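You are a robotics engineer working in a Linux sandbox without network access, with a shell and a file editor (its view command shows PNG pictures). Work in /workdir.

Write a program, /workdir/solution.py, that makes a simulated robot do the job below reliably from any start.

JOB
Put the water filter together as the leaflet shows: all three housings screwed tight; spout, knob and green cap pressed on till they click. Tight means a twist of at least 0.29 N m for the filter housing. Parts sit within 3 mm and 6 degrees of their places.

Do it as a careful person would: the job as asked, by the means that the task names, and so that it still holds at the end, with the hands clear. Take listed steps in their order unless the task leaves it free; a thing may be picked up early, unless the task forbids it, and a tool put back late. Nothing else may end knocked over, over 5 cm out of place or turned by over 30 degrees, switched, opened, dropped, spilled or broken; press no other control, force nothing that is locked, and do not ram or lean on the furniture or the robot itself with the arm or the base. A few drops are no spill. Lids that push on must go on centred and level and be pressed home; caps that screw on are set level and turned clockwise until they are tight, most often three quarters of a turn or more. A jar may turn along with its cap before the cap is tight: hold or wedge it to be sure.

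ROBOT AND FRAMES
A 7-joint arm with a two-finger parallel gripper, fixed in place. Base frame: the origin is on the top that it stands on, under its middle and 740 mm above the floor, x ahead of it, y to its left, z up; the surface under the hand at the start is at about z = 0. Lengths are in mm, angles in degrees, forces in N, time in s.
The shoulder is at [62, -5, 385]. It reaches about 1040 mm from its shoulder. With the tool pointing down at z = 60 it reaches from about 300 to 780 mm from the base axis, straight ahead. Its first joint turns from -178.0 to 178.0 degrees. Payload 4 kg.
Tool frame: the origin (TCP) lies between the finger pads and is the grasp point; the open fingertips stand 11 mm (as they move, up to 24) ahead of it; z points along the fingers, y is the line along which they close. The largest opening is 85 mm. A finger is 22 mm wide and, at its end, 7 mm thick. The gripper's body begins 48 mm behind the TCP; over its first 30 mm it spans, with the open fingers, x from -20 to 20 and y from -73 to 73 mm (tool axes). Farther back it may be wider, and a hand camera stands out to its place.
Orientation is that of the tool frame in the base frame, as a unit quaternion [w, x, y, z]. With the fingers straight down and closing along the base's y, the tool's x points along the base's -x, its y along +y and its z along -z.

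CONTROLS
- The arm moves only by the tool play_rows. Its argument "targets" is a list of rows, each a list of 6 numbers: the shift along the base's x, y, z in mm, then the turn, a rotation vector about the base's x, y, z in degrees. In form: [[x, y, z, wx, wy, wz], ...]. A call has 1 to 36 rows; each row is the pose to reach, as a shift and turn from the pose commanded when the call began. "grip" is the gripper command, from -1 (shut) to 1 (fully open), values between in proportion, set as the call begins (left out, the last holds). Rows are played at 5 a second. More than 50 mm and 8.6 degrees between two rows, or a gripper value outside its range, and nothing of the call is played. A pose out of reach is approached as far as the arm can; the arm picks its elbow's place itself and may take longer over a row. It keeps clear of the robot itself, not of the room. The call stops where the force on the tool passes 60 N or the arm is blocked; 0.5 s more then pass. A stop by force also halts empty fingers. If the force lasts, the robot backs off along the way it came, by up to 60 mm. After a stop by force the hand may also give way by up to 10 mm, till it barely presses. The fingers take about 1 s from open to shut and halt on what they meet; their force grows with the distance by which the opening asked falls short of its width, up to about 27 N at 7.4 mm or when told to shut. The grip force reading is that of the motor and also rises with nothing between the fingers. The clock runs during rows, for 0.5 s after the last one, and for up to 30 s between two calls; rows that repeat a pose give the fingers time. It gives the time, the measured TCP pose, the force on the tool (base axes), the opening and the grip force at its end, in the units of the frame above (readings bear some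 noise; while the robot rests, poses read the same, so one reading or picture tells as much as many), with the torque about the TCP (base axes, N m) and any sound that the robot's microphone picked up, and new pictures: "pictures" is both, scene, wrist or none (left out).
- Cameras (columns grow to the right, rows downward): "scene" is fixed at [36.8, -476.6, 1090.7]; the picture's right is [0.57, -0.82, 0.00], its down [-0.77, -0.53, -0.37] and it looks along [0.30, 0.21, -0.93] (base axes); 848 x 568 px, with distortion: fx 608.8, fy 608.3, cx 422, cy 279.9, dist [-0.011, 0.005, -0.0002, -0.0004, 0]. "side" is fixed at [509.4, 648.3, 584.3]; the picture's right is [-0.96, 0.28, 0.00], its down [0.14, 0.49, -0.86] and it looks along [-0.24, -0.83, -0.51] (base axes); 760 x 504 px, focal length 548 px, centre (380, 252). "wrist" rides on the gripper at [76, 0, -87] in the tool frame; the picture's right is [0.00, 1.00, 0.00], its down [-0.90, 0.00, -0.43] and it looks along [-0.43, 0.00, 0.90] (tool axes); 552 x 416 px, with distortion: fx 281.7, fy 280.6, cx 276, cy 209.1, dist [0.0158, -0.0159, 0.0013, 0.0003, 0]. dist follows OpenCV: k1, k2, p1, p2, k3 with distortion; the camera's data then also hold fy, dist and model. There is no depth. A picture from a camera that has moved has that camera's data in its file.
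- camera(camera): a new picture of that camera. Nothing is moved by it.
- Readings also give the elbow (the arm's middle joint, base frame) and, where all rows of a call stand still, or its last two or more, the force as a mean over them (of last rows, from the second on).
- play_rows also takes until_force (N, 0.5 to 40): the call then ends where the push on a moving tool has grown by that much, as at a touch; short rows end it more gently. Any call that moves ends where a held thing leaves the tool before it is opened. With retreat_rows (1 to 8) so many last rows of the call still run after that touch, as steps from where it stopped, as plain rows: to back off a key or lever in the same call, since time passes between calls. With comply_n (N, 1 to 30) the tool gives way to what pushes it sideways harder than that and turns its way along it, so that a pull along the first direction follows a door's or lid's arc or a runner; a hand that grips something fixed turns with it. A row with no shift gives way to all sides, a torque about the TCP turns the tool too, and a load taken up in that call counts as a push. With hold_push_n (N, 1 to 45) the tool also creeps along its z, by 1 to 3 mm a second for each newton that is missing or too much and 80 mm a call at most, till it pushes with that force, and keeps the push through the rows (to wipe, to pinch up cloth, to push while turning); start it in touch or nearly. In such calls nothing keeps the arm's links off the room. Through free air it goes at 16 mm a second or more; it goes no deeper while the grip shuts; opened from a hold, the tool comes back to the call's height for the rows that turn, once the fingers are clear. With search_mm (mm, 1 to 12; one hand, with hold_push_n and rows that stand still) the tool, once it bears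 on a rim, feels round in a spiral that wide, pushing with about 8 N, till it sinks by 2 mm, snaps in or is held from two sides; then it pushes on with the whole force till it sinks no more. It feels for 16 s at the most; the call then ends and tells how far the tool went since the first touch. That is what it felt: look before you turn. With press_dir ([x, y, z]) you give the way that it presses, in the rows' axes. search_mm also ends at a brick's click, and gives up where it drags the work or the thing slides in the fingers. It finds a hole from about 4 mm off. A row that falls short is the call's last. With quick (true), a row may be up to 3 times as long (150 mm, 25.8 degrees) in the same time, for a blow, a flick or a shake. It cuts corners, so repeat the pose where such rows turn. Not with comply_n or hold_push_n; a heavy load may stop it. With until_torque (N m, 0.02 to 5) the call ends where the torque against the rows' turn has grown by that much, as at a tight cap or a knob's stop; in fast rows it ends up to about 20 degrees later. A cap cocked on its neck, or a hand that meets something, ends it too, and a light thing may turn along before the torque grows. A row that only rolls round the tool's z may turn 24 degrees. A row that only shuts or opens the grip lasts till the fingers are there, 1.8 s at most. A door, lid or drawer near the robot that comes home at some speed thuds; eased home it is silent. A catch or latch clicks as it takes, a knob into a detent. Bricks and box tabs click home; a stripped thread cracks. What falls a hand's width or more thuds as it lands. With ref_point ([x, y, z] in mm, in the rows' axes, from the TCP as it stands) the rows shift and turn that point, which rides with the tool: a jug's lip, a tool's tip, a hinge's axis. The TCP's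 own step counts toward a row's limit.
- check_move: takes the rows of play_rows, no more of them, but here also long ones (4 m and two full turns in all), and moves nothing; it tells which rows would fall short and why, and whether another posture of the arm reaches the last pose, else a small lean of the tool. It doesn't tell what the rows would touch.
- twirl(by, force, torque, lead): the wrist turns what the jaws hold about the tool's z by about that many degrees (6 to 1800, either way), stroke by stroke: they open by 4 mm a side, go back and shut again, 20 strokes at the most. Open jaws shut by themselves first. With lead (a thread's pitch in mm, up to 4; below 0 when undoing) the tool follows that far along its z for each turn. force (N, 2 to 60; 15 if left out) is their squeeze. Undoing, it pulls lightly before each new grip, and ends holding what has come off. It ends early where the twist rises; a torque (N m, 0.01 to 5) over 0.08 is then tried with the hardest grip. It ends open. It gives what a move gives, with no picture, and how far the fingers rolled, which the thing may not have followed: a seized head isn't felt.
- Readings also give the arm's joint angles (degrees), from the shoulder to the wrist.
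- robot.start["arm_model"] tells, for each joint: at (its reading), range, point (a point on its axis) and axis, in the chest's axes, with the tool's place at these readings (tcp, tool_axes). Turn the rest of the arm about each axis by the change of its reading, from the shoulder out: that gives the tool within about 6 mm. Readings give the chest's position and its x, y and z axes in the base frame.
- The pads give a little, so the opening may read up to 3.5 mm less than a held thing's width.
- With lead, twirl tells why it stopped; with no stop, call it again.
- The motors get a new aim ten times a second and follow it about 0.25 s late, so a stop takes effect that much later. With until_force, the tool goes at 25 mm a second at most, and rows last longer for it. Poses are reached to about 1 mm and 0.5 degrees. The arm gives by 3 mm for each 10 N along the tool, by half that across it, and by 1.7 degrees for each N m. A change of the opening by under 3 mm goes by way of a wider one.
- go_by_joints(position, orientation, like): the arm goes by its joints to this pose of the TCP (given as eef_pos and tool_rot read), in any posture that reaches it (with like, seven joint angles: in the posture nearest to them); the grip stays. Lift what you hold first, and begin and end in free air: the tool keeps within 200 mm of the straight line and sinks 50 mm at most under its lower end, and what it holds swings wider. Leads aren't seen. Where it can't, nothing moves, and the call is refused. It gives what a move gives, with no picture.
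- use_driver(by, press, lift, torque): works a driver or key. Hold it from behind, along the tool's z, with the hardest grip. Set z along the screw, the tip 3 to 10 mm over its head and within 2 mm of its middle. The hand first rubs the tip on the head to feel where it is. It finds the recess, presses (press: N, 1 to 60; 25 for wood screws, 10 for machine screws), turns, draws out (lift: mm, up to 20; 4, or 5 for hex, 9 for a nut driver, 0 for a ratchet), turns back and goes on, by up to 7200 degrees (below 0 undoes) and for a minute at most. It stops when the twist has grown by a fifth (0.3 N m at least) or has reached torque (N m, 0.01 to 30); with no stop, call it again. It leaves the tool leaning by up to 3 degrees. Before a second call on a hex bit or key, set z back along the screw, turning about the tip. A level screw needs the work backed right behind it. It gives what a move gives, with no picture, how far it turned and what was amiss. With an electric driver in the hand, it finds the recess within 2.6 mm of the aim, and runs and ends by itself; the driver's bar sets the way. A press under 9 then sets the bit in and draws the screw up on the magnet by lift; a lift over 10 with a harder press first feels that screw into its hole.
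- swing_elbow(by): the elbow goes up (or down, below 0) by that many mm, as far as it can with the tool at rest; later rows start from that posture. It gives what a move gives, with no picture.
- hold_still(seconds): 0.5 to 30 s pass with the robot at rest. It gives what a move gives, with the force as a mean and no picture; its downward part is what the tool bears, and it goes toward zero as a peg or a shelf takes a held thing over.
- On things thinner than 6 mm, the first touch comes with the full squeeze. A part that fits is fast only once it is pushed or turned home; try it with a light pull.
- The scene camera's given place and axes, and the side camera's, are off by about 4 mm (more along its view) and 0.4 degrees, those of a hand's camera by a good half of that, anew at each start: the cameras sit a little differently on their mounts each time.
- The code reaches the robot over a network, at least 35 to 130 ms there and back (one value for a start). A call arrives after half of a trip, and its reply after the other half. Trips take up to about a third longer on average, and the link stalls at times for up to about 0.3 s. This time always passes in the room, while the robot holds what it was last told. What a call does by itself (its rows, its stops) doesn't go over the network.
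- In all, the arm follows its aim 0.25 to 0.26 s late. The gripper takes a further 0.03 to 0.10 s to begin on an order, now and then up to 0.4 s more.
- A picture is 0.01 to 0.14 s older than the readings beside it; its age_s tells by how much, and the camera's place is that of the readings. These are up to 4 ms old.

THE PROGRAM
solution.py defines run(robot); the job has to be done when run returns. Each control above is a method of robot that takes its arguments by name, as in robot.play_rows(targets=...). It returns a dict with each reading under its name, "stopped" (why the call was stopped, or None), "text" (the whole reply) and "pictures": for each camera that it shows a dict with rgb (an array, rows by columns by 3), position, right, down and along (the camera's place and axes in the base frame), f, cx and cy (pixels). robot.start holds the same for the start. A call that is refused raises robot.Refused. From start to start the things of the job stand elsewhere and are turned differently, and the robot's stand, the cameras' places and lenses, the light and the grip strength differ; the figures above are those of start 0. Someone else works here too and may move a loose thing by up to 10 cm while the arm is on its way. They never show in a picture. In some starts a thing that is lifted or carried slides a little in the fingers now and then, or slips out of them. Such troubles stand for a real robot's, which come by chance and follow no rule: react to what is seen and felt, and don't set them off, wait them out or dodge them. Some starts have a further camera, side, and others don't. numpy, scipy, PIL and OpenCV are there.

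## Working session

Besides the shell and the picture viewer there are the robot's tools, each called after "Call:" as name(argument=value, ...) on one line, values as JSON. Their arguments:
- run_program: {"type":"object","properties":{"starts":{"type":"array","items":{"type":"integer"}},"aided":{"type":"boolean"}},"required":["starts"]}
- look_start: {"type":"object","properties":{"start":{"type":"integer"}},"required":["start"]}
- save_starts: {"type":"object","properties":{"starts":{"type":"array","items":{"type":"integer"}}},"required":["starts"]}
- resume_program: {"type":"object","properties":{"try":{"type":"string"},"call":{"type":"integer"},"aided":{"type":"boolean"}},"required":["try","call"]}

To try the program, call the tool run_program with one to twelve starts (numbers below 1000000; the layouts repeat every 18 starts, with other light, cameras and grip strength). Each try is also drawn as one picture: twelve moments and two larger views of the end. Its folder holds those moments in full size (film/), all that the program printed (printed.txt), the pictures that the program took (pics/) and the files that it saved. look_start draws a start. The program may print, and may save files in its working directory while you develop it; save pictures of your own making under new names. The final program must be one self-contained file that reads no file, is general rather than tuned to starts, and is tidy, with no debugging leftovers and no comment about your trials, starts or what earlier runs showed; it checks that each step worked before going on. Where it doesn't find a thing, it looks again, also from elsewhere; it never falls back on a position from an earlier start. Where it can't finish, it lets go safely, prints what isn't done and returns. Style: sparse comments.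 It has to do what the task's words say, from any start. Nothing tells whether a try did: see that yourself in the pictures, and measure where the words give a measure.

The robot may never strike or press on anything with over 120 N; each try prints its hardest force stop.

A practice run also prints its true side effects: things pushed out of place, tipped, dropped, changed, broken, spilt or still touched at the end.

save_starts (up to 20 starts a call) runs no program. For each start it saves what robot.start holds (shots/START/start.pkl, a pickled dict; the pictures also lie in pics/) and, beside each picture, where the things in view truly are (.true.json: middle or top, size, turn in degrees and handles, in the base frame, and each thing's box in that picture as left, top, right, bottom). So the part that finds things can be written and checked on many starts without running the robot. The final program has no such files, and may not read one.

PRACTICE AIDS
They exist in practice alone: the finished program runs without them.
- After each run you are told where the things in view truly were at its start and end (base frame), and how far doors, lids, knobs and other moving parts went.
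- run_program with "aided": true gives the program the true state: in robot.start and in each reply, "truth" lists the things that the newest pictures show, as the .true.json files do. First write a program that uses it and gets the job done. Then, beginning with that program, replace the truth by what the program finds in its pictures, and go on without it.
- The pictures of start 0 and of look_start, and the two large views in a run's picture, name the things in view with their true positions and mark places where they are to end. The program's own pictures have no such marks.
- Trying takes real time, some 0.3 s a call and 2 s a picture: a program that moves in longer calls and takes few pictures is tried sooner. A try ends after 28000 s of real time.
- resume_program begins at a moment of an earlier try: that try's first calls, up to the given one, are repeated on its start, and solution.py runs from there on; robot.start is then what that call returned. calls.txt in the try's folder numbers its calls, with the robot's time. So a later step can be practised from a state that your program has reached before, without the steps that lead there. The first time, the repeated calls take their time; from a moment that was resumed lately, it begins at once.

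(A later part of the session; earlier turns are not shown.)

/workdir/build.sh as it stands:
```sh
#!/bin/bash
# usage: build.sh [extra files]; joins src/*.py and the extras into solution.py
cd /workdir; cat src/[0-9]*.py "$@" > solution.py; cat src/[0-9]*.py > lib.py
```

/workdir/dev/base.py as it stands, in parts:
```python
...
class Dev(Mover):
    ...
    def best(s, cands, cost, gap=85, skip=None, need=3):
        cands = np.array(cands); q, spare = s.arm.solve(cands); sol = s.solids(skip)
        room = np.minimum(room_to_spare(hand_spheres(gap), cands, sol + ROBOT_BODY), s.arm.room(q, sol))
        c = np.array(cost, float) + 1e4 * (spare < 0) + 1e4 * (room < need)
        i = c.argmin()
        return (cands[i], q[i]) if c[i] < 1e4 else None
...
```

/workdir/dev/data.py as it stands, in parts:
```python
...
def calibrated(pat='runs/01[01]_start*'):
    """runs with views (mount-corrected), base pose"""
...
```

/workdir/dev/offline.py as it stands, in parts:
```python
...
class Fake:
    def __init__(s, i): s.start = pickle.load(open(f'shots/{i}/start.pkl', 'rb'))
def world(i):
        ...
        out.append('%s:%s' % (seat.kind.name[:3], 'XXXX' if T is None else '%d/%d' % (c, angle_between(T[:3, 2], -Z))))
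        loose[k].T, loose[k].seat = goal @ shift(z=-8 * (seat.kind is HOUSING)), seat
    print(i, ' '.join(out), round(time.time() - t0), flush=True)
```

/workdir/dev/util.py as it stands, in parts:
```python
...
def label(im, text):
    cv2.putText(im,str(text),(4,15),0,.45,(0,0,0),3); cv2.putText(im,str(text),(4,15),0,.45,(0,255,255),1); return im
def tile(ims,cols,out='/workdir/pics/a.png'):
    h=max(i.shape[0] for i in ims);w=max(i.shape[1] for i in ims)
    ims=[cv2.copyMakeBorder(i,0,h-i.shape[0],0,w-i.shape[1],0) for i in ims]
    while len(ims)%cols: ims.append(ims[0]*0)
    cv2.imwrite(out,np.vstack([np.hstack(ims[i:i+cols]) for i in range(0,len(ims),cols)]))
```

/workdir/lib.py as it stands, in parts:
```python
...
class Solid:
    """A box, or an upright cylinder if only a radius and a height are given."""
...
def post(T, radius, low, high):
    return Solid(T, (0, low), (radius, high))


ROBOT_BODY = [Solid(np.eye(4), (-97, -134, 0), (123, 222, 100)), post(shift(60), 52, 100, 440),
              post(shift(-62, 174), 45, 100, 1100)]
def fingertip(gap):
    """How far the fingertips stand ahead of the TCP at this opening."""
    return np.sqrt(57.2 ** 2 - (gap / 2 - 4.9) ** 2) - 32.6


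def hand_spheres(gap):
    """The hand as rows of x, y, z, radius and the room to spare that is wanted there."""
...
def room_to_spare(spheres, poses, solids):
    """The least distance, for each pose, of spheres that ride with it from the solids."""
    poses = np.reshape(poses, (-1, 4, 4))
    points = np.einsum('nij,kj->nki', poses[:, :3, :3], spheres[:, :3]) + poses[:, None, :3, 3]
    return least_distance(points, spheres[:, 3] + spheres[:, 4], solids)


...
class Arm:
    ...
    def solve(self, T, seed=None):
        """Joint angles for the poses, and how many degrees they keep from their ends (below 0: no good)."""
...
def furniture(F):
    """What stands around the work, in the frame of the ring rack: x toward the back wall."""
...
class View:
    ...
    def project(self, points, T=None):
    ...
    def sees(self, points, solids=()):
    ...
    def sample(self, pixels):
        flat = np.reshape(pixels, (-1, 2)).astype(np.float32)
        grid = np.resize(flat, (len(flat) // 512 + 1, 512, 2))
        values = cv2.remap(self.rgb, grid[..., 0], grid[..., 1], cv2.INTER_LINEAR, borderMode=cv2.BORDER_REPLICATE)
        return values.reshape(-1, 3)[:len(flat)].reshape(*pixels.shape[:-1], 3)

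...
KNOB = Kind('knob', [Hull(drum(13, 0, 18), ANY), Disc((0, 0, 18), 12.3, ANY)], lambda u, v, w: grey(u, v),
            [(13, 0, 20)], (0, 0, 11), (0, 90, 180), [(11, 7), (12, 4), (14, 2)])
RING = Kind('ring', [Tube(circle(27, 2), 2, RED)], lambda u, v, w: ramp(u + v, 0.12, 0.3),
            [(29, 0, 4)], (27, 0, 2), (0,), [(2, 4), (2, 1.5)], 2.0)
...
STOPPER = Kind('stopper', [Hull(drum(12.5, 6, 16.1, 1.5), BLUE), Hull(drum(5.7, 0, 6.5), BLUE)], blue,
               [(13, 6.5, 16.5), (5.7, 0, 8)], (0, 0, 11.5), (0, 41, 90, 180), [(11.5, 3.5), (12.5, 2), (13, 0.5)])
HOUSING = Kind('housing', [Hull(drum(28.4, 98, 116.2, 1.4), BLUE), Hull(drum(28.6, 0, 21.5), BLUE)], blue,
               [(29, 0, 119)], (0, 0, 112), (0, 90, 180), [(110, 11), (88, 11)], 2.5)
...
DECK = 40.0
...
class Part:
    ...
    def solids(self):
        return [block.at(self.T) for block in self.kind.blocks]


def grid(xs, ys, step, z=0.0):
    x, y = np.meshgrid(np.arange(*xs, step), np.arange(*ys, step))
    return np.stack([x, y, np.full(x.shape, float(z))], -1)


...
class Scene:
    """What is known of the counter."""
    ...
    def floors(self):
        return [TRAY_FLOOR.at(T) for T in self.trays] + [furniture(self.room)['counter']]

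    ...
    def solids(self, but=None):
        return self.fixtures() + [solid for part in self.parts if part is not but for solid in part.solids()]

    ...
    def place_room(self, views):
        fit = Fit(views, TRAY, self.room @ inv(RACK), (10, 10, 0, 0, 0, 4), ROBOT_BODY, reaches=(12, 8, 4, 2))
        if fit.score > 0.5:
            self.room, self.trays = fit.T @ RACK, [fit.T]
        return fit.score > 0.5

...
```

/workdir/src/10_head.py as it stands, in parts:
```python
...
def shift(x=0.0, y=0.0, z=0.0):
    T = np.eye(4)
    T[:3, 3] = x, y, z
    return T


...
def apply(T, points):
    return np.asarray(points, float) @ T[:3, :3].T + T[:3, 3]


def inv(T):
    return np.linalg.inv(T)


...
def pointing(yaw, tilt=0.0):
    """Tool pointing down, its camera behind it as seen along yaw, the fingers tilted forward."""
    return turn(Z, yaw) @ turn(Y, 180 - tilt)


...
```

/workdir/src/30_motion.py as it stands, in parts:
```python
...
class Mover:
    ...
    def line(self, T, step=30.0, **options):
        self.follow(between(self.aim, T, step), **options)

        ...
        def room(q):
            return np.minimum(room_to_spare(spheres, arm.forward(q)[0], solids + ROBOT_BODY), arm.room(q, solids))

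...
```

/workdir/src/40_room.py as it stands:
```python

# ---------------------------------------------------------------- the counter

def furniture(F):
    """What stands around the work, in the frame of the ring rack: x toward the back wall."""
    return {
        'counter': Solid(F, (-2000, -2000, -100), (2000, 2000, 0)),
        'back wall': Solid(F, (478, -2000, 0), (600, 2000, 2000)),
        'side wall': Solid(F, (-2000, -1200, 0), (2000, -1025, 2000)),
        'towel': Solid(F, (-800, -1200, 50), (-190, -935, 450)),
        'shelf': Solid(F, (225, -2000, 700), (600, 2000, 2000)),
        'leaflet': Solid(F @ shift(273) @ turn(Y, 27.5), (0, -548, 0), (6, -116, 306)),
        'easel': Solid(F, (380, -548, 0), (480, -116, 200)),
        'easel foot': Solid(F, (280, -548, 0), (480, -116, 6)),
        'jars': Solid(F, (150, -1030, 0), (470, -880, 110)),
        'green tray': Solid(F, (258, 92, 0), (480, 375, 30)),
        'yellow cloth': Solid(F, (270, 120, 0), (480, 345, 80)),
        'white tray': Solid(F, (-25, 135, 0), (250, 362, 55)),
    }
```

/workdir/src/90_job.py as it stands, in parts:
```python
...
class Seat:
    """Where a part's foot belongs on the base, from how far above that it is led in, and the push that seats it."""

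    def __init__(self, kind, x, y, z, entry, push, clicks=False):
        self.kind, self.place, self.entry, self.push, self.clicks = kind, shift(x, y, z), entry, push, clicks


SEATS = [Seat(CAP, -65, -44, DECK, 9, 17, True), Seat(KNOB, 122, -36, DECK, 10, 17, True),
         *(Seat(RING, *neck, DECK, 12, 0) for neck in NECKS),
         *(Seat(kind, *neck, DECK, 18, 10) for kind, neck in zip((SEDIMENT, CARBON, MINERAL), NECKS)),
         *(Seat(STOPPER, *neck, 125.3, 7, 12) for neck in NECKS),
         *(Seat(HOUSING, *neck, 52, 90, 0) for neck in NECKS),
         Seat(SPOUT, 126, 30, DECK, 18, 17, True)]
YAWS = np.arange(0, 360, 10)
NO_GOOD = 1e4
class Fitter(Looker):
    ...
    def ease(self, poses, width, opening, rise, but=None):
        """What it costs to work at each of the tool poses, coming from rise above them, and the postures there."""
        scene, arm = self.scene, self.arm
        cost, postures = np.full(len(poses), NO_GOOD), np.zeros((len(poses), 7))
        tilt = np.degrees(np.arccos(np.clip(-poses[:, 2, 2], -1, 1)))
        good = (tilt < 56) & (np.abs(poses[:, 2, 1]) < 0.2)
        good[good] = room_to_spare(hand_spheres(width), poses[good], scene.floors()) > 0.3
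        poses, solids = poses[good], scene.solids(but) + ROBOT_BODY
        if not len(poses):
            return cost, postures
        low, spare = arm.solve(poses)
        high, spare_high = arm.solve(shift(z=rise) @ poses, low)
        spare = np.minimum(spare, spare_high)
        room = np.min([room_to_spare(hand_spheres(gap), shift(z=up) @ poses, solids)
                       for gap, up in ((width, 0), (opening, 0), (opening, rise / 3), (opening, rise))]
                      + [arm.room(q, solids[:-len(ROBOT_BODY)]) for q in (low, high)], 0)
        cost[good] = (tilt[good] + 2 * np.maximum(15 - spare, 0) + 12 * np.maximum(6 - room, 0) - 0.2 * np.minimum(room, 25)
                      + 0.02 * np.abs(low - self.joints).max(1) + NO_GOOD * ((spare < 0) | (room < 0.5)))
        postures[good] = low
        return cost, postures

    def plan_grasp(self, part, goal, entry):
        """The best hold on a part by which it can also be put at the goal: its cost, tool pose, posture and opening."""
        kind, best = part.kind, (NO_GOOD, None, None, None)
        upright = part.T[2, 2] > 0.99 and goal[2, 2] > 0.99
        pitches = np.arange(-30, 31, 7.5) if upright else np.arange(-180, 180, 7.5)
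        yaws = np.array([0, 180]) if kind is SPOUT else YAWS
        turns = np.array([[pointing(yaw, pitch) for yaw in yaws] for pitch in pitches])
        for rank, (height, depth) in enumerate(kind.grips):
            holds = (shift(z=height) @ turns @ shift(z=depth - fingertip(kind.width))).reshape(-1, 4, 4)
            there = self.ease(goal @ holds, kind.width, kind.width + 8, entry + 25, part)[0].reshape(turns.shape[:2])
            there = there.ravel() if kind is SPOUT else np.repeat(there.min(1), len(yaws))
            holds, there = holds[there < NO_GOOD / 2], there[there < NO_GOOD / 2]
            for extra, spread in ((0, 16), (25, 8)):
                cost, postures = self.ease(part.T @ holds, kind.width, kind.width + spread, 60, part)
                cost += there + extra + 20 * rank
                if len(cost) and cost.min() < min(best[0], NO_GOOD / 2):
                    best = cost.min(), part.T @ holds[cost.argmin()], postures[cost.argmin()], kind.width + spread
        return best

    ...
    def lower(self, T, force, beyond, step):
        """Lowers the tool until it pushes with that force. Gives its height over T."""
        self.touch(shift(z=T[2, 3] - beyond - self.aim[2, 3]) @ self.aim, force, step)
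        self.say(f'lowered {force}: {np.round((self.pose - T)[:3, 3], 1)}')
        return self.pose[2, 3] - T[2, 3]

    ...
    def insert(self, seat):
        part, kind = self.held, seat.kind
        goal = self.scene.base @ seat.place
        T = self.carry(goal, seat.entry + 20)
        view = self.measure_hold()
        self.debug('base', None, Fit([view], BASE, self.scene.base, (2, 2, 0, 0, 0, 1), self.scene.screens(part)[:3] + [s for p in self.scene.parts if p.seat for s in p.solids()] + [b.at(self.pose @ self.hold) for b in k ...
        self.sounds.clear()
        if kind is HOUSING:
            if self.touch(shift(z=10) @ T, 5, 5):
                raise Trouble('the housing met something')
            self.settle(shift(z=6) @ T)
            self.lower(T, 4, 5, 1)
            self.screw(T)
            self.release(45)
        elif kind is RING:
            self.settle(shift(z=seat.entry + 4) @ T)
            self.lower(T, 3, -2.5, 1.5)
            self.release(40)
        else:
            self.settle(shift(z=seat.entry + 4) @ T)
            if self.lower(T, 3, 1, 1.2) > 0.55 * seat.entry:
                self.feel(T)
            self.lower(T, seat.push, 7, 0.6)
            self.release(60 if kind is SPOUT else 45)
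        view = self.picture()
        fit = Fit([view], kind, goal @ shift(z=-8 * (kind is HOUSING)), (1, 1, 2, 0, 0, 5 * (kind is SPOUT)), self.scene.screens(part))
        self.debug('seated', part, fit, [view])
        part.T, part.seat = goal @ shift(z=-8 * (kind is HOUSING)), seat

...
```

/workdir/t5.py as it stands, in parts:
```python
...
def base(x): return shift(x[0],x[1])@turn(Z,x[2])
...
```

```bash
cd /workdir && python3 - <<'E'
s=open('src/90_job.py').read()
s=s.replace('''    def __init__(self, kind, x, y, z, entry, push, clicks=False):
        self.kind, self.place, self.entry, self.push, self.clicks = kind, shift(x, y, z), entry, push, clicks
''','''    def __init__(self, kind, x, y, z, entry, push=0, clicks=False, sink=0):
        self.kind, self.place, self.entry = kind, shift(x, y, z), entry
        self.push, self.clicks, self.sink = push, clicks, sink
''')
s=s.replace("Seat(RING, *neck, DECK, 12, 0)","Seat(RING, *neck, DECK + 3, 9, sink=3)").replace("Seat(HOUSING, *neck, 52, 90, 0)","Seat(HOUSING, *neck, 52, 90, sink=8)")
s=s.replace("shift(z=-8 * (kind is HOUSING))","shift(z=-seat.sink)").replace("self.lower(T, 3, -2.5, 1.5)","self.lower(T, 3, 0, 1.5)")
s=s.replace("np.arange(-30, 31, 7.5) if upright","np.arange(-45, 46, 7.5) if upright")
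a=s.index("        room = np.min([room_to_spare"); b=s.index("        postures[good] = low")
s=s[:a]+'''        room, free = (np.min([room_to_spare(hand_spheres(gap), shift(z=up) @ poses, solids) for gap, up in states], 0)
                      for states in ([(width, 0), (opening, 0)], [(opening, 4), (opening, rise / 3), (opening, rise)]))
        free = np.min([free, *(arm.room(q, scene.solids(but)) for q in (low, high))], 0)
        cost[good] = (tilt[good] + 2 * np.maximum(15 - spare, 0) + 0.02 * np.abs(low - self.joints).max(1)
                      + 8 * np.maximum(2.5 - room, 0) + 8 * np.maximum(6 - free, 0) + 0.2 * np.maximum(25 - free, 0)
                      + NO_GOOD * ((spare < 0) | (np.minimum(room, free) < 0.5)))
'''+s[b:]
open('src/90_job.py','w').write(s)
s=open('dev/offline.py').read()
s=s.replace("shift(z=-8 * (seat.kind is HOUSING))","shift(z=-seat.sink)")
open('dev/offline.py','w').write(s)
E
./build.sh dev/hook.py; export OMP_NUM_THREADS=1; python3 -m dev.offline 0 1 2 3 4 5 6 7 8 > o1.txt & python3 -m dev.offline 9 10 11 12 13 14 15 16 17 > o2.txt; wait; cat o1.txt o2.txt
```

```text
0 ven:95/7 kno:XXXX rin:53/7 rin:73/7 rin:XXXX sed:17/0 car:53/15 min:2/0 sto:51/7 sto:46/0 sto:76/26 hou:13/0 hou:3/0 hou:3/0 spo:7/1 54
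1 ven:32/0 kno:14/0 rin:41/0 rin:54/0 rin:89/15 sed:7/0 car:4/0 min:2/0 sto:18/0 sto:23/0 sto:46/7 hou:2/0 hou:1/0 hou:1/0 spo:5/1 51
2 ven:24/7 kno:87/22 rin:21/0 rin:31/0 rin:45/0 sed:1/0 car:9/0 min:24/0 sto:15/0 sto:22/0 sto:63/7 hou:2/0 hou:6/0 hou:22/0 spo:41/1 47
3 ven:68/22 kno:116/15 rin:22/0 rin:40/0 rin:50/0 sed:2/0 car:18/0 min:30/0 sto:15/0 sto:30/0 sto:53/7 hou:2/0 hou:14/0 hou:37/15 spo:37/1 45
4 ven:51/7 kno:8/0 rin:59/7 rin:62/7 rin:90/15 sed:28/0 car:20/0 min:20/7 sto:40/0 sto:31/0 sto:18/0 hou:23/0 hou:14/0 hou:8/0 spo:9/1 46
5 ven:32/7 kno:29/0 rin:21/0 rin:30/0 rin:32/0 sed:21/0 car:9/0 min:10/0 sto:15/0 sto:21/0 sto:25/0 hou:1/0 hou:5/0 hou:8/0 spo:6/1 52
6 ven:9/0 kno:21/7 rin:46/0 rin:24/0 rin:21/0 sed:25/0 car:4/0 min:1/0 sto:35/0 sto:15/0 sto:60/14 hou:21/0 hou:4/0 hou:37/7 spo:30/1 45
7 ven:21/0 kno:16/0 rin:42/0 rin:73/7 rin:XXXX sed:2/0 car:2/0 min:25/7 sto:16/0 sto:27/0 sto:XXXX hou:3/0 hou:3/0 hou:14/0 spo:39/1 47
8 ven:10/0 kno:38/7 rin:33/0 rin:60/7 rin:88/15 sed:12/0 car:30/0 min:47/7 sto:23/0 sto:44/0 sto:63/7 hou:6/0 hou:25/0 hou:40/7 spo:90/31 47
9 ven:39/7 kno:25/7 rin:69/7 rin:65/7 rin:61/7 sed:42/7 car:37/7 min:20/0 sto:65/7 sto:55/0 sto:47/7 hou:37/7 hou:29/0 hou:15/0 spo:12/1 55
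10 ven:39/0 kno:6/0 rin:36/0 rin:57/0 rin:90/15 sed:10/0 car:18/7 min:1/0 sto:24/0 sto:44/7 sto:51/7 hou:6/0 hou:3/0 hou:2/0 spo:6/1 52
11 ven:89/7 kno:6/0 rin:53/7 rin:72/7 rin:XXXX sed:21/7 car:4/0 min:34/14 sto:29/0 sto:32/0 sto:67/15 hou:12/0 hou:1/0 hou:1/0 spo:6/1 48
12 ven:37/0 kno:5/0 rin:42/0 rin:55/0 rin:90/15 sed:19/7 car:101/29 min:1/0 sto:20/0 sto:15/0 sto:36/0 hou:6/0 hou:2/0 hou:17/7 spo:7/1 44
13 ven:58/7 kno:47/7 rin:22/0 rin:36/0 rin:43/0 sed:2/0 car:15/0 min:21/0 sto:15/0 sto:26/0 sto:32/0 hou:3/0 hou:14/0 hou:21/0 spo:19/1 43
14 ven:4/0 kno:25/7 rin:21/0 rin:22/0 rin:67/14 sed:17/7 car:1/0 min:51/22 sto:16/0 sto:16/0 sto:97/19 hou:1/0 hou:1/0 hou:37/7 spo:29/1 46
15 ven:68/22 kno:56/14 rin:21/0 rin:21/0 rin:67/14 sed:1/0 car:1/0 min:47/22 sto:14/0 sto:18/0 sto:60/14 hou:1/0 hou:2/0 hou:36/7 spo:33/1 50
16 ven:6/0 kno:74/0 rin:21/0 rin:22/0 rin:44/7 sed:49/22 car:10/0 min:32/15 sto:15/0 sto:15/0 sto:40/7 hou:2/0 hou:9/0 hou:12/0 spo:30/1 43
17 ven:85/22 kno:15/0 rin:XXXX rin:77/15 rin:XXXX sed:51/7 car:38/7 min:17/0 sto:69/7 sto:57/0 sto:63/14 hou:43/7 hou:30/0 hou:15/0 spo:7/1 39
```

```bash
cd /workdir && python3 - <<'E'
s=open('src/90_job.py').read()
s=s.replace("Seat(RING, *neck, DECK + 3, 9, sink=3)","Seat(RING, *neck, DECK + 6.5, 6, sink=6.5)")
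s=s.replace('''        for rank, (height, depth) in enumerate(kind.grips):
''','''        for rank, (height, depth) in enumerate(kind.grips):
            if best[0] <= 20 * rank:
                break
''')
s=s.replace('''            for extra, spread in ((0, 16), (25, 8)):
''','''            for extra, spread in ((0, 16), (25, 8))[:1 if best[0] < 25 + 20 * rank else 2]:
''')
open('src/90_job.py','w').write(s)
E
./build.sh dev/hook.py; cat > t1.py <<'E'
from dev.offline import *
def why(i,kind,sel):
    m=world(i); sc=m.scene
    part=sel([p for p in sc.parts if p.kind is kind]); print(i,kind.name,np.round(part.T[:3,3]),'room',np.round(apply(inv(sc.room),part.T[:3,3])))
    seat=[s for s in SEATS if s.kind is kind][0]; print('  plan',m.plan_grasp(part,sc.base@seat.place,seat.entry)[0])
    h,d=kind.grips[0]; rows=[]
    P=[(y,p) for y in YAWS for p in np.arange(-60,61,7.5)]
    poses=np.array([part.T@shift(z=h)@pointing(y,p)@shift(z=d-fingertip(kind.width)) for y,p in P])
    q,spare=m.arm.solve(poses)
    g=hand_spheres(kind.width+8)
    names=list(furniture(sc.room))[1:]
    sol=sc.solids(part)+ROBOT_BODY
    rr=np.array([room_to_spare(g,poses,[s]) for s in sol]); fl=room_to_spare(hand_spheres(kind.width),poses,sc.floors())
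    ar=m.arm.room(q,sc.solids(part))
    w=np.minimum(np.minimum(spare,rr.min(0)),np.minimum(fl+2,ar))
    for k in np.argsort(-w)[:4]:
        j=rr[:,k].argmin(); print('   ',P[k],'spare %.0f floor %.1f arm %.0f room %.1f'%(spare[k],fl[k],ar[k],rr[j,k]),names[j] if j<len(names) else j-len(sol),np.round(q[k]))
near=lambda ps:min(ps,key=lambda p:np.hypot(*p.T[:2,3]))
why(0,KNOB,near); why(0,RING,near); why(17,RING,near); why(11,RING,near); why(7,STOPPER,lambda ps:min(ps,key=lambda p:p.T[2,2])); why(3,KNOB,near)
E
python3 t1.py
```

```text
0 knob [ 403. -691.    0.] room [ 184. -836.    0.]
  plan 10000.0
    (np.int64(0), np.float64(-15.0)) spare 36 floor 2.2 arm 60 room -4.4 -9 [-67.  78.  -3.  39.  -2.  48.  19.]
    (np.int64(40), np.float64(-37.5)) spare 31 floor 0.2 arm 60 room -5.2 jars [-85.  85. -27.  41. -13.  47.  85.]
    (np.int64(220), np.float64(37.5)) spare 31 floor 0.2 arm 60 room -5.2 jars [-85.  85. -27.  41. -13.  47. -95.]
    (np.int64(110), np.float64(15.0)) spare 13 floor 2.2 arm 60 room -6.2 -9 [-57.  87.   7.  17.   6.  69. 117.]
0 ring [219.  64.  12.] room [  0. -81.  12.]
  plan 81.05243537997262
    (np.int64(330), np.float64(22.5)) spare 7 floor 3.2 arm 60 room 6.7 -43 [ 45.  56.  10. 137.   2.   8.  20.]
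    (np.int64(320), np.float64(22.5)) spare 8 floor 3.2 arm 50 room 5.1 -36 [ 39.  56.   7. 136.   2.  11.  14.]
    (np.int64(340), np.float64(22.5)) spare 5 floor 3.2 arm 60 room 5.3 -43 [ 51.  57.  12. 139.   2.   5.  26.]
    (np.int64(320), np.float64(30.0)) spare 15 floor 2.3 arm 58 room 5.3 -36 [ 41.  58.   7. 128.   3.  23.  11.]
17 ring [169. 164.  12.] room [  0. -81.  12.]
  plan 124.80978724038334
    (np.int64(320), np.float64(37.5)) spare 29 floor 1.5 arm 60 room 4.1 -36 [ 52.  62.  -1. 114.  -1.  42.  -2.]
    (np.int64(320), np.float64(30.0)) spare 22 floor 2.3 arm 59 room 2.0 -3 [ 52.  58.  -1. 122.  -1.  31.  -2.]
    (np.int64(40), np.float64(-37.5)) spare 3 floor 1.5 arm 60 room 1.9 -41 [-19.  73. -27. 141.  -0.  -4. 135.]
    (np.int64(40), np.float64(-45.0)) spare 5 floor 0.8 arm 60 room 0.7 -41 [-26.  77. -27. 135.  -8.   7. 148.]
11 ring [219.  64.  12.] room [  0. -81.  12.]
  plan 79.89684023057745
    (np.int64(330), np.float64(22.5)) spare 7 floor 3.2 arm 60 room 6.7 -43 [ 45.  56.  10. 137.   2.   8.  20.]
    (np.int64(320), np.float64(22.5)) spare 8 floor 3.2 arm 50 room 5.1 -36 [ 39.  56.   7. 136.   2.  11.  14.]
    (np.int64(340), np.float64(22.5)) spare 5 floor 3.2 arm 60 room 5.3 -43 [ 51.  57.  12. 139.   2.   5.  26.]
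    (np.int64(320), np.float64(30.0)) spare 15 floor 2.3 arm 58 room 5.3 -22 [ 41.  58.   7. 128.   3.  23.  11.]
7 stopper [379.  -0.   4.] room [ 160. -145.    4.]
  plan 97.1124914876533
    (np.int64(100), np.float64(-60.0)) spare 21 floor 4.6 arm 37 room 2.1 -40 [-32.  56. -20. 122.  -5.  14. 105.]
    (np.int64(280), np.float64(60.0)) spare 21 floor 4.6 arm 36 room 2.1 -40 [-32.  56. -20. 122.  -5.  14. -75.]
    (np.int64(110), np.float64(-60.0)) spare 30 floor 2.6 arm 26 room 1.6 -40 [-26.  57. -15. 113.  -8.  29. 112.]
    (np.int64(290), np.float64(60.0)) spare 30 floor 2.6 arm 26 room 1.6 -40 [-26.  57. -15. 113.  -8.  29. -68.]
3 knob [ 150. -237.    4.] room [  54. -556.    4.]
  plan 116.73972187833638
    (np.int64(350), np.float64(-30.0)) spare 1 floor 0.7 arm 60 room -0.3 -38 [  -9.   66.   29.  143.   -8.  -13. -105.]
    (np.int64(340), np.float64(-30.0)) spare 5 floor 0.7 arm 60 room -0.8 -38 [ -11.   64.   29.  138.   -1.   -3. -118.]
    (np.int64(350), np.float64(-37.5)) spare 4 floor 0.2 arm 60 room -1.3 -38 [   3.   71.   33.  139.   -1.   -5. -121.]
    (np.int64(170), np.float64(7.5)) spare -1 floor 3.1 arm 9 room 0.8 -38 [-54.  53.   8. 145.  -3. -19. 105.]
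```

```bash
cd /workdir && cat > t1.py <<'E'
from dev.data import *
R=calibrated()
ims=[]
for r in R[:12]:
    sc=Scene(r['F']); sc.place_room([v for v in r['views'] if v.tag=='survey'])
    plane=apply(sc.room,grid((120,480),(-1060,-820),1,88))
    vs=[v for v in r['views'] if v.tag!='scene']
    v=max(vs,key=lambda v:v.sees(plane[::10,::10].reshape(-1,3)).mean())
    im=(255*np.clip(v.sample(v.project(plane))[::-1,:,::-1]/255,0,1)**.6).astype(np.uint8).copy()
    for x in range(150,480,50): cv2.line(im,(x-120,0),(x-120,8),(0,255,255))
    for y in range(-1050,-820,50): cv2.line(im,(0,-821-y),(8,-821-y),(0,255,255))
    ims.append(label(im,f"{r['start']} {np.round(apply(inv(sc.room),v.eye))}"))
tile(ims,4)
E
python3 t1.py
```

```text
(no output)
```

View /workdir/pics/a.png

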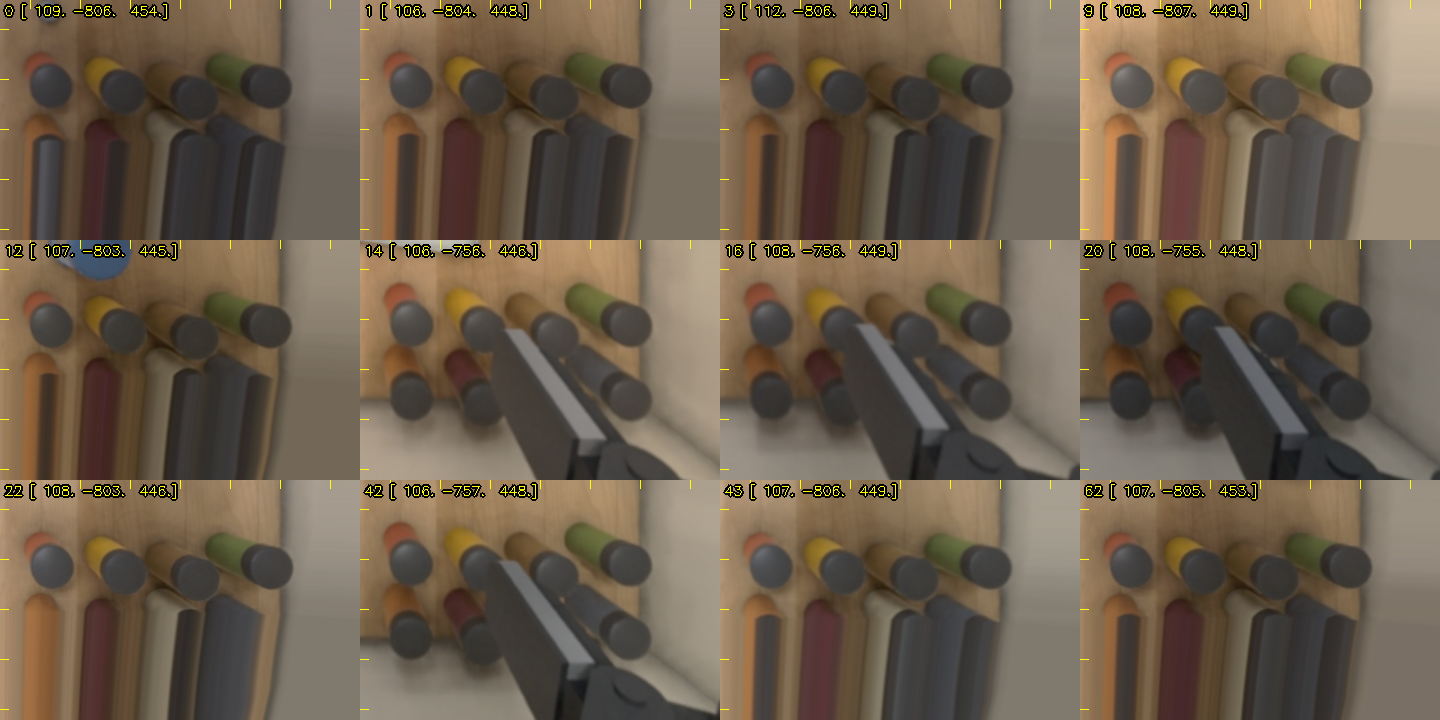

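```bash
cd /workdir && python3 - <<'E'
s=open('src/40_room.py').read()
s=s.replace("""        'jars': Solid(F, (150, -1030, 0), (470, -880, 110)),
""","""        'first jar': post(F @ shift(171, -907), 24, 0, 91),
        'front jars': Solid(F, (219, -945, 0), (415, -885, 91)),
        'back jars': Solid(F, (146, -1030, 0), (415, -945, 91)),
""")
open('src/40_room.py','w').write(s)
E
./build.sh dev/hook.py; python3 t1.py >/dev/null; python3 - <<'E'
from dev.offline import *
m=world(0); sc=m.scene; part=[p for p in sc.parts if p.kind is KNOB][0]; print(m.plan_grasp(part,sc.base@SEATS[1].place,10))
E
```

```text
(10000.0, None, None, None)
```

Call:
run_program(starts=[0,1,5,12,14,17], aided=true)

```text
start 0: the program ran to its end; ended at 59 s after 25 calls; force stops 0; side effects: none; picture: runs/012_start0/film.png
truly, at the start (base frame, mm): water filter base middle [327.0, -219.0, 29.0], turned -87.0 degrees; sealing ring middle [219.0, 226.0, 14.0], turned -90.0 degrees; sediment cartridge middle [332.0, 239.0, 50.0], turned -139.0 degrees; cartridge stopper middle [461.0, 6.0, 9.0], turned 11.0 degrees; sealing ring middle [219.0, 145.0, 14.0], turned -90.0 degrees; carbon cartridge middle [122.0, -190.0, 46.0], turned 59.0 degrees; cartridge stopper middle [308.0, 92.0, 12.0], turned -107.0 degrees; sealing ring middle [219.0, 64.0, 14.0], turned -90.0 degrees; mineral cartridge middle [402.0, 61.0, 50.0], turned 126.0 degrees; cartridge stopper middle [519.0, 61.0, 8.0], turned -2.0 degrees; filter housing middle [308.0, -598.0, 64.0], turned -24.0 degrees; filter housing middle [527.0, -487.0, 60.0], turned 166.0 degrees; filter housing middle [398.0, -596.0, 64.0], turned 167.0 degrees; filter spout middle [305.0, -505.0, 74.0],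 turned -90.0 degrees; flow knob middle [403.0, -691.0, 10.0], turned 132.0 degrees; vent cap middle [187.0, -577.0, 11.0], turned -133.0 degrees
truly, at the end (base frame, mm): water filter base middle [327.0, -219.0, 29.0], turned -87.0 degrees; sealing ring middle [219.0, 226.0, 14.0], turned -90.0 degrees; sediment cartridge middle [332.0, 239.0, 50.0], turned -139.0 degrees; cartridge stopper middle [461.0, 6.0, 9.0], turned 11.0 degrees; sealing ring middle [219.0, 145.0, 14.0], turned -90.0 degrees; carbon cartridge middle [122.0, -190.0, 46.0], turned 59.0 degrees; cartridge stopper middle [308.0, 92.0, 12.0], turned -107.0 degrees; sealing ring middle [219.0, 64.0, 14.0], turned -90.0 degrees; mineral cartridge middle [402.0, 61.0, 50.0], turned 126.0 degrees; cartridge stopper middle [519.0, 61.0, 8.0], turned -2.0 degrees; filter housing middle [308.0, -598.0, 64.0], turned -24.0 degrees; filter housing middle [527.0, -487.0, 60.0], turned 166.0 degrees; filter housing middle [398.0, -596.0, 64.0], turned 167.0 degrees; filter spout middle [305.0, -505.0, 74.0], turned -90.0 degrees; flow knob middle [403.0, -691.0, 10.0], turned 132.0 degrees; vent cap middle [187.0, -577.0, 11.0], turned -133.0 degrees
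Traceback (most recent call last):
  File "solution.py", line 1257, in run
    m.survey()
    ~~~~~~~~^^
  File "solution.py", line 982, in survey
    self.calibrate(views)
    ~~~~~~~~~~~~~~^^^^^^^
  File "solution.py", line 973, in calibrate
    scene.trays[1] = Fit(views, TRAY, scene.trays[1], (5, 5, 0, 0, 0, 2), scene.screens()).T
                                      ~~~~~~~~~~~^^^
IndexError: list index out of range
FAIL IndexError('list index out of range')
.
.
.
.
.
.
.
.
.
.
.
.
.
.
.
.
.
.
.
.

start 1: the program ran to its end; ended at 50 s after 23 calls; force stops 0; side effects: none; picture: runs/012_start1/film.png
truly, at the start (base frame, mm): water filter base middle [363.0, -123.0, 29.0], turned -95.0 degrees; sealing ring middle [219.0, 276.0, 14.0], turned -90.0 degrees; sediment cartridge middle [457.0, 229.0, 50.0], turned 75.0 degrees; cartridge stopper middle [75.0, 314.0, 8.0], turned -57.0 degrees; sealing ring middle [219.0, 195.0, 14.0], turned -90.0 degrees; carbon cartridge middle [441.0, 139.0, 50.0], turned -100.0 degrees; cartridge stopper middle [373.0, 83.0, 13.0], turned -158.0 degrees; sealing ring middle [219.0, 114.0, 14.0], turned -90.0 degrees; mineral cartridge middle [385.0, 280.0, 50.0], turned 21.0 degrees; cartridge stopper middle [312.0, 227.0, 12.0], turned -100.0 degrees; filter housing middle [408.0, -363.0, 64.0], turned -11.0 degrees; filter housing middle [186.0, -500.0, 64.0], turned 95.0 degrees; filter housing middle [394.0, -463.0, 64.0], turned -60.0 degrees; filter spout middle [269.0, -424.0, 74.0], turned -90.0 degrees; flow knob middle [191.0, -284.0, 10.0], turned -71.0 degrees; vent cap middle [525.0, -472.0, 7.0], turned -119.0 degrees
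truly, at the end (base frame, mm): water filter base middle [363.0, -123.0, 29.0], turned -95.0 degrees; sealing ring middle [219.0, 276.0, 14.0], turned -90.0 degrees; sediment cartridge middle [457.0, 229.0, 50.0], turned 75.0 degrees; cartridge stopper middle [75.0, 314.0, 8.0], turned -57.0 degrees; sealing ring middle [219.0, 195.0, 14.0], turned -90.0 degrees; carbon cartridge middle [441.0, 139.0, 50.0], turned -100.0 degrees; cartridge stopper middle [373.0, 83.0, 13.0], turned -158.0 degrees; sealing ring middle [219.0, 114.0, 14.0], turned -90.0 degrees; mineral cartridge middle [385.0, 280.0, 50.0], turned 21.0 degrees; cartridge stopper middle [312.0, 227.0, 12.0], turned -100.0 degrees; filter housing middle [408.0, -363.0, 64.0], turned -11.0 degrees; filter housing middle [186.0, -500.0, 64.0], turned 95.0 degrees; filter housing middle [394.0, -463.0, 64.0], turned -60.0 degrees; filter spout middle [269.0, -424.0, 74.0], turned -90.0 degrees; flow knob middle [191.0, -284.0, 10.0], turned -71.0 degrees; vent cap middle [525.0, -472.0, 7.0], turned -119.0 degrees
Traceback (most recent call last):
  File "solution.py", line 1257, in run
    m.survey()
    ~~~~~~~~^^
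  File "solution.py", line 982, in survey
    self.calibrate(views)
    ~~~~~~~~~~~~~~^^^^^^^
  File "solution.py", line 973, in calibrate
    scene.trays[1] = Fit(views, TRAY, scene.trays[1], (5, 5, 0, 0, 0, 2), scene.screens()).T
                                      ~~~~~~~~~~~^^^
IndexError: list index out of range
FAIL IndexError('list index out of range')
.
.
.
.
.
.
.
.
.
.
.
.
.
.
.
.
.
.
.
.

start 5: the program ran to its end; ended at 51 s after 24 calls; force stops 0; side effects: none; picture: runs/012_start5/film.png
truly, at the start (base frame, mm): water filter base middle [360.0, 31.0, 29.0], turned -91.0 degrees; sealing ring middle [219.0, 476.0, 14.0], turned -90.0 degrees; sediment cartridge middle [234.0, 220.0, 46.0], turned 160.0 degrees; cartridge stopper middle [359.0, 400.0, 12.0], turned 12.0 degrees; sealing ring middle [219.0, 395.0, 14.0], turned -90.0 degrees; carbon cartridge middle [318.0, 332.0, 50.0], turned -157.0 degrees; cartridge stopper middle [518.0, 368.0, 8.0], turned 155.0 degrees; sealing ring middle [219.0, 314.0, 14.0], turned -90.0 degrees; mineral cartridge middle [443.0, 227.0, 46.0], turned 142.0 degrees; cartridge stopper middle [151.0, 453.0, 8.0], turned -51.0 degrees; filter housing middle [407.0, -216.0, 64.0], turned -4.0 degrees; filter housing middle [412.0, -336.0, 64.0], turned -75.0 degrees; filter housing middle [575.0, -232.0, 60.0], turned -163.0 degrees; filter spout middle [305.0, -255.0, 74.0], turned -90.0 degrees; flow knob middle [256.0, -474.0, 10.0], turned 119.0 degrees; vent cap middle [97.0, -307.0, 7.0], turned -155.0 degrees
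truly, at the end (base frame, mm): water filter base middle [360.0, 31.0, 29.0], turned -91.0 degrees; sealing ring middle [219.0, 476.0, 14.0], turned -90.0 degrees; sediment cartridge middle [234.0, 220.0, 46.0], turned 160.0 degrees; cartridge stopper middle [359.0, 400.0, 12.0], turned 12.0 degrees; sealing ring middle [219.0, 395.0, 14.0], turned -90.0 degrees; carbon cartridge middle [318.0, 332.0, 50.0], turned -157.0 degrees; cartridge stopper middle [518.0, 368.0, 8.0], turned 155.0 degrees; sealing ring middle [219.0, 314.0, 14.0], turned -90.0 degrees; mineral cartridge middle [443.0, 227.0, 46.0], turned 142.0 degrees; cartridge stopper middle [151.0, 453.0, 8.0], turned -51.0 degrees; filter housing middle [407.0, -216.0, 64.0], turned -4.0 degrees; filter housing middle [412.0, -336.0, 64.0], turned -75.0 degrees; filter housing middle [575.0, -232.0, 60.0], turned -163.0 degrees; filter spout middle [305.0, -255.0, 74.0], turned -90.0 degrees; flow knob middle [256.0, -474.0, 10.0], turned 119.0 degrees; vent cap middle [97.0, -307.0, 7.0], turned -155.0 degrees
Traceback (most recent call last):
  File "solution.py", line 1257, in run
    m.survey()
    ~~~~~~~~^^
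  File "solution.py", line 982, in survey
    self.calibrate(views)
    ~~~~~~~~~~~~~~^^^^^^^
  File "solution.py", line 973, in calibrate
    scene.trays[1] = Fit(views, TRAY, scene.trays[1], (5, 5, 0, 0, 0, 2), scene.screens()).T
                                      ~~~~~~~~~~~^^^
IndexError: list index out of range
FAIL IndexError('list index out of range')
.
.
.
.
.
.
.
.
.
.
.
.
.
.
.
.
.
.
.
.

start 12: the program ran to its end; ended at 51 s after 24 calls; force stops 0; side effects: none; picture: runs/012_start12/film.png
truly, at the start (base frame, mm): water filter base middle [361.0, -124.0, 29.0], turned -92.0 degrees; sealing ring middle [219.0, 276.0, 14.0], turned -90.0 degrees; sediment cartridge middle [561.0, 141.0, 46.0], turned -110.0 degrees; cartridge stopper middle [131.0, 344.0, 8.0], turned -107.0 degrees; sealing ring middle [219.0, 195.0, 14.0], turned -90.0 degrees; carbon cartridge middle [152.0, 18.0, 46.0], turned -135.0 degrees; cartridge stopper middle [335.0, 230.0, 12.0], turned 171.0 degrees; sealing ring middle [219.0, 114.0, 14.0], turned -90.0 degrees; mineral cartridge middle [428.0, 223.0, 50.0], turned 82.0 degrees; cartridge stopper middle [296.0, 303.0, 12.0], turned -138.0 degrees; filter housing middle [434.0, -633.0, 60.0], turned 158.0 degrees; filter housing middle [279.0, -674.0, 60.0], turned 116.0 degrees; filter housing middle [211.0, -441.0, 64.0], turned 95.0 degrees; filter spout middle [305.0, -455.0, 74.0], turned -90.0 degrees; flow knob middle [411.0, -507.0, 14.0], turned -111.0 degrees; vent cap middle [245.0, -314.0, 7.0], turned -120.0 degrees
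truly, at the end (base frame, mm): water filter base middle [361.0, -124.0, 29.0], turned -92.0 degrees; sealing ring middle [219.0, 276.0, 14.0], turned -90.0 degrees; sediment cartridge middle [561.0, 141.0, 46.0], turned -110.0 degrees; cartridge stopper middle [131.0, 344.0, 8.0], turned -107.0 degrees; sealing ring middle [219.0, 195.0, 14.0], turned -90.0 degrees; carbon cartridge middle [152.0, 18.0, 46.0], turned -135.0 degrees; cartridge stopper middle [335.0, 230.0, 12.0], turned 171.0 degrees; sealing ring middle [219.0, 114.0, 14.0], turned -90.0 degrees; mineral cartridge middle [428.0, 223.0, 50.0], turned 82.0 degrees; cartridge stopper middle [296.0, 303.0, 12.0], turned -138.0 degrees; filter housing middle [434.0, -633.0, 60.0], turned 158.0 degrees; filter housing middle [279.0, -674.0, 60.0], turned 116.0 degrees; filter housing middle [211.0, -441.0, 64.0], turned 95.0 degrees; filter spout middle [305.0, -455.0, 74.0], turned -90.0 degrees; flow knob middle [411.0, -507.0, 14.0], turned -111.0 degrees; vent cap middle [245.0, -314.0, 7.0], turned -120.0 degrees
Traceback (most recent call last):
  File "solution.py", line 1257, in run
    m.survey()
    ~~~~~~~~^^
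  File "solution.py", line 982, in survey
    self.calibrate(views)
    ~~~~~~~~~~~~~~^^^^^^^
  File "solution.py", line 973, in calibrate
    scene.trays[1] = Fit(views, TRAY, scene.trays[1], (5, 5, 0, 0, 0, 2), scene.screens()).T
                                      ~~~~~~~~~~~^^^
IndexError: list index out of range
FAIL IndexError('list index out of range')
.
.
.
.
.
.
.
.
.
.
.
.
.
.
.
.
.
.
.
.

start 14: the program ran to its end; ended at 63 s after 23 calls; force stops 0; side effects: none; picture: runs/012_start14/film.png
truly, at the start (base frame, mm): water filter base middle [331.0, 352.0, 29.0], turned 90.0 degrees; sealing ring middle [219.0, 776.0, 14.0], turned -90.0 degrees; sediment cartridge middle [386.0, 678.0, 50.0], turned 176.0 degrees; cartridge stopper middle [278.0, 620.0, 12.0], turned 13.0 degrees; sealing ring middle [219.0, 695.0, 14.0], turned -90.0 degrees; carbon cartridge middle [445.0, 345.0, 46.0], turned 179.0 degrees; cartridge stopper middle [456.0, 561.0, 9.0], turned 97.0 degrees; sealing ring middle [219.0, 614.0, 14.0], turned -90.0 degrees; mineral cartridge middle [561.0, 685.0, 46.0], turned 20.0 degrees; cartridge stopper middle [414.0, 607.0, 12.0], turned -79.0 degrees; filter housing middle [460.0, 55.0, 64.0], turned -98.0 degrees; filter housing middle [283.0, -96.0, 64.0], turned 91.0 degrees; filter housing middle [467.0, -23.0, 64.0], turned 80.0 degrees; filter spout middle [332.0, 9.0, 74.0], turned -98.0 degrees; flow knob middle [363.0, -80.0, 14.0], turned -27.0 degrees; vent cap middle [223.0, 358.0, 7.0], turned 78.0 degrees
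truly, at the end (base frame, mm): water filter base middle [331.0, 352.0, 29.0], turned 90.0 degrees; sealing ring middle [219.0, 776.0, 14.0], turned -90.0 degrees; sediment cartridge middle [386.0, 678.0, 50.0], turned 176.0 degrees; cartridge stopper middle [278.0, 620.0, 12.0], turned 13.0 degrees; sealing ring middle [219.0, 695.0, 14.0], turned -90.0 degrees; carbon cartridge middle [445.0, 345.0, 46.0], turned 179.0 degrees; cartridge stopper middle [456.0, 561.0, 9.0], turned 97.0 degrees; sealing ring middle [219.0, 614.0, 14.0], turned -90.0 degrees; mineral cartridge middle [561.0, 685.0, 46.0], turned 20.0 degrees; cartridge stopper middle [414.0, 607.0, 12.0], turned -79.0 degrees; filter housing middle [460.0, 55.0, 64.0], turned -98.0 degrees; filter housing middle [283.0, -96.0, 64.0], turned 91.0 degrees; filter housing middle [467.0, -23.0, 64.0], turned 80.0 degrees; filter spout middle [332.0, 9.0, 74.0], turned -98.0 degrees; flow knob middle [363.0, -80.0, 14.0], turned -27.0 degrees; vent cap middle [223.0, 358.0, 7.0], turned 78.0 degrees
Traceback (most recent call last):
  File "solution.py", line 1257, in run
    m.survey()
    ~~~~~~~~^^
  File "solution.py", line 982, in survey
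    self.calibrate(views)
    ~~~~~~~~~~~~~~^^^^^^^
  File "solution.py", line 973, in calibrate
    scene.trays[1] = Fit(views, TRAY, scene.trays[1], (5, 5, 0, 0, 0, 2), scene.screens()).T
                                      ~~~~~~~~~~~^^^
IndexError: list index out of range
FAIL IndexError('list index out of range')
.
.
.
.
.
.
.
.
.
.
.
.
.
.
.
.
.
.
.
.

start 17: the program ran to its end; ended at 59 s after 23 calls; force stops 0; side effects: none; picture: runs/012_start17/film.png
truly, at the start (base frame, mm): water filter base middle [282.0, -106.0, 29.0], turned -79.0 degrees; sealing ring middle [169.0, 326.0, 14.0], turned -90.0 degrees; sediment cartridge middle [351.0, 142.0, 50.0], turned 24.0 degrees; cartridge stopper middle [236.0, 277.0, 12.0], turned -117.0 degrees; sealing ring middle [169.0, 245.0, 14.0], turned -90.0 degrees; carbon cartridge middle [369.0, 303.0, 50.0], turned -7.0 degrees; cartridge stopper middle [472.0, 180.0, 8.0], turned 26.0 degrees; sealing ring middle [169.0, 164.0, 14.0], turned -90.0 degrees; mineral cartridge middle [61.0, 343.0, 46.0], turned 7.0 degrees; cartridge stopper middle [233.0, 329.0, 12.0], turned 31.0 degrees; filter housing middle [357.0, -380.0, 64.0], turned 19.0 degrees; filter housing middle [183.0, -619.0, 60.0], turned 152.0 degrees; filter housing middle [568.0, -368.0, 60.0], turned -178.0 degrees; filter spout middle [255.0, -405.0, 74.0], turned -90.0 degrees; flow knob middle [173.0, -353.0, 14.0], turned 92.0 degrees; vent cap middle [308.0, -487.0, 11.0], turned -88.0 degrees
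truly, at the end (base frame, mm): water filter base middle [282.0, -106.0, 29.0], turned -79.0 degrees; sealing ring middle [169.0, 326.0, 14.0], turned -90.0 degrees; sediment cartridge middle [351.0, 142.0, 50.0], turned 24.0 degrees; cartridge stopper middle [236.0, 277.0, 12.0], turned -117.0 degrees; sealing ring middle [169.0, 245.0, 14.0], turned -90.0 degrees; carbon cartridge middle [369.0, 303.0, 50.0], turned -7.0 degrees; cartridge stopper middle [472.0, 180.0, 8.0], turned 26.0 degrees; sealing ring middle [169.0, 164.0, 14.0], turned -90.0 degrees; mineral cartridge middle [61.0, 343.0, 46.0], turned 7.0 degrees; cartridge stopper middle [233.0, 329.0, 12.0], turned 31.0 degrees; filter housing middle [357.0, -380.0, 64.0], turned 19.0 degrees; filter housing middle [183.0, -619.0, 60.0], turned 152.0 degrees; filter housing middle [568.0, -368.0, 60.0], turned -178.0 degrees; filter spout middle [255.0, -405.0, 74.0], turned -90.0 degrees; flow knob middle [173.0, -353.0, 14.0], turned 92.0 degrees; vent cap middle [308.0, -487.0, 11.0], turned -88.0 degrees
Traceback (most recent call last):
  File "solution.py", line 1257, in run
    m.survey()
    ~~~~~~~~^^
  File "solution.py", line 982, in survey
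    self.calibrate(views)
    ~~~~~~~~~~~~~~^^^^^^^
  File "solution.py", line 973, in calibrate
    scene.trays[1] = Fit(views, TRAY, scene.trays[1], (5, 5, 0, 0, 0, 2), scene.screens()).T
                                      ~~~~~~~~~~~^^^
IndexError: list index out of range
FAIL IndexError('list index out of range')
.
.
.
.
.
.
.
.
.
.
.
.
.
.
.
.
.
.
.
.
```

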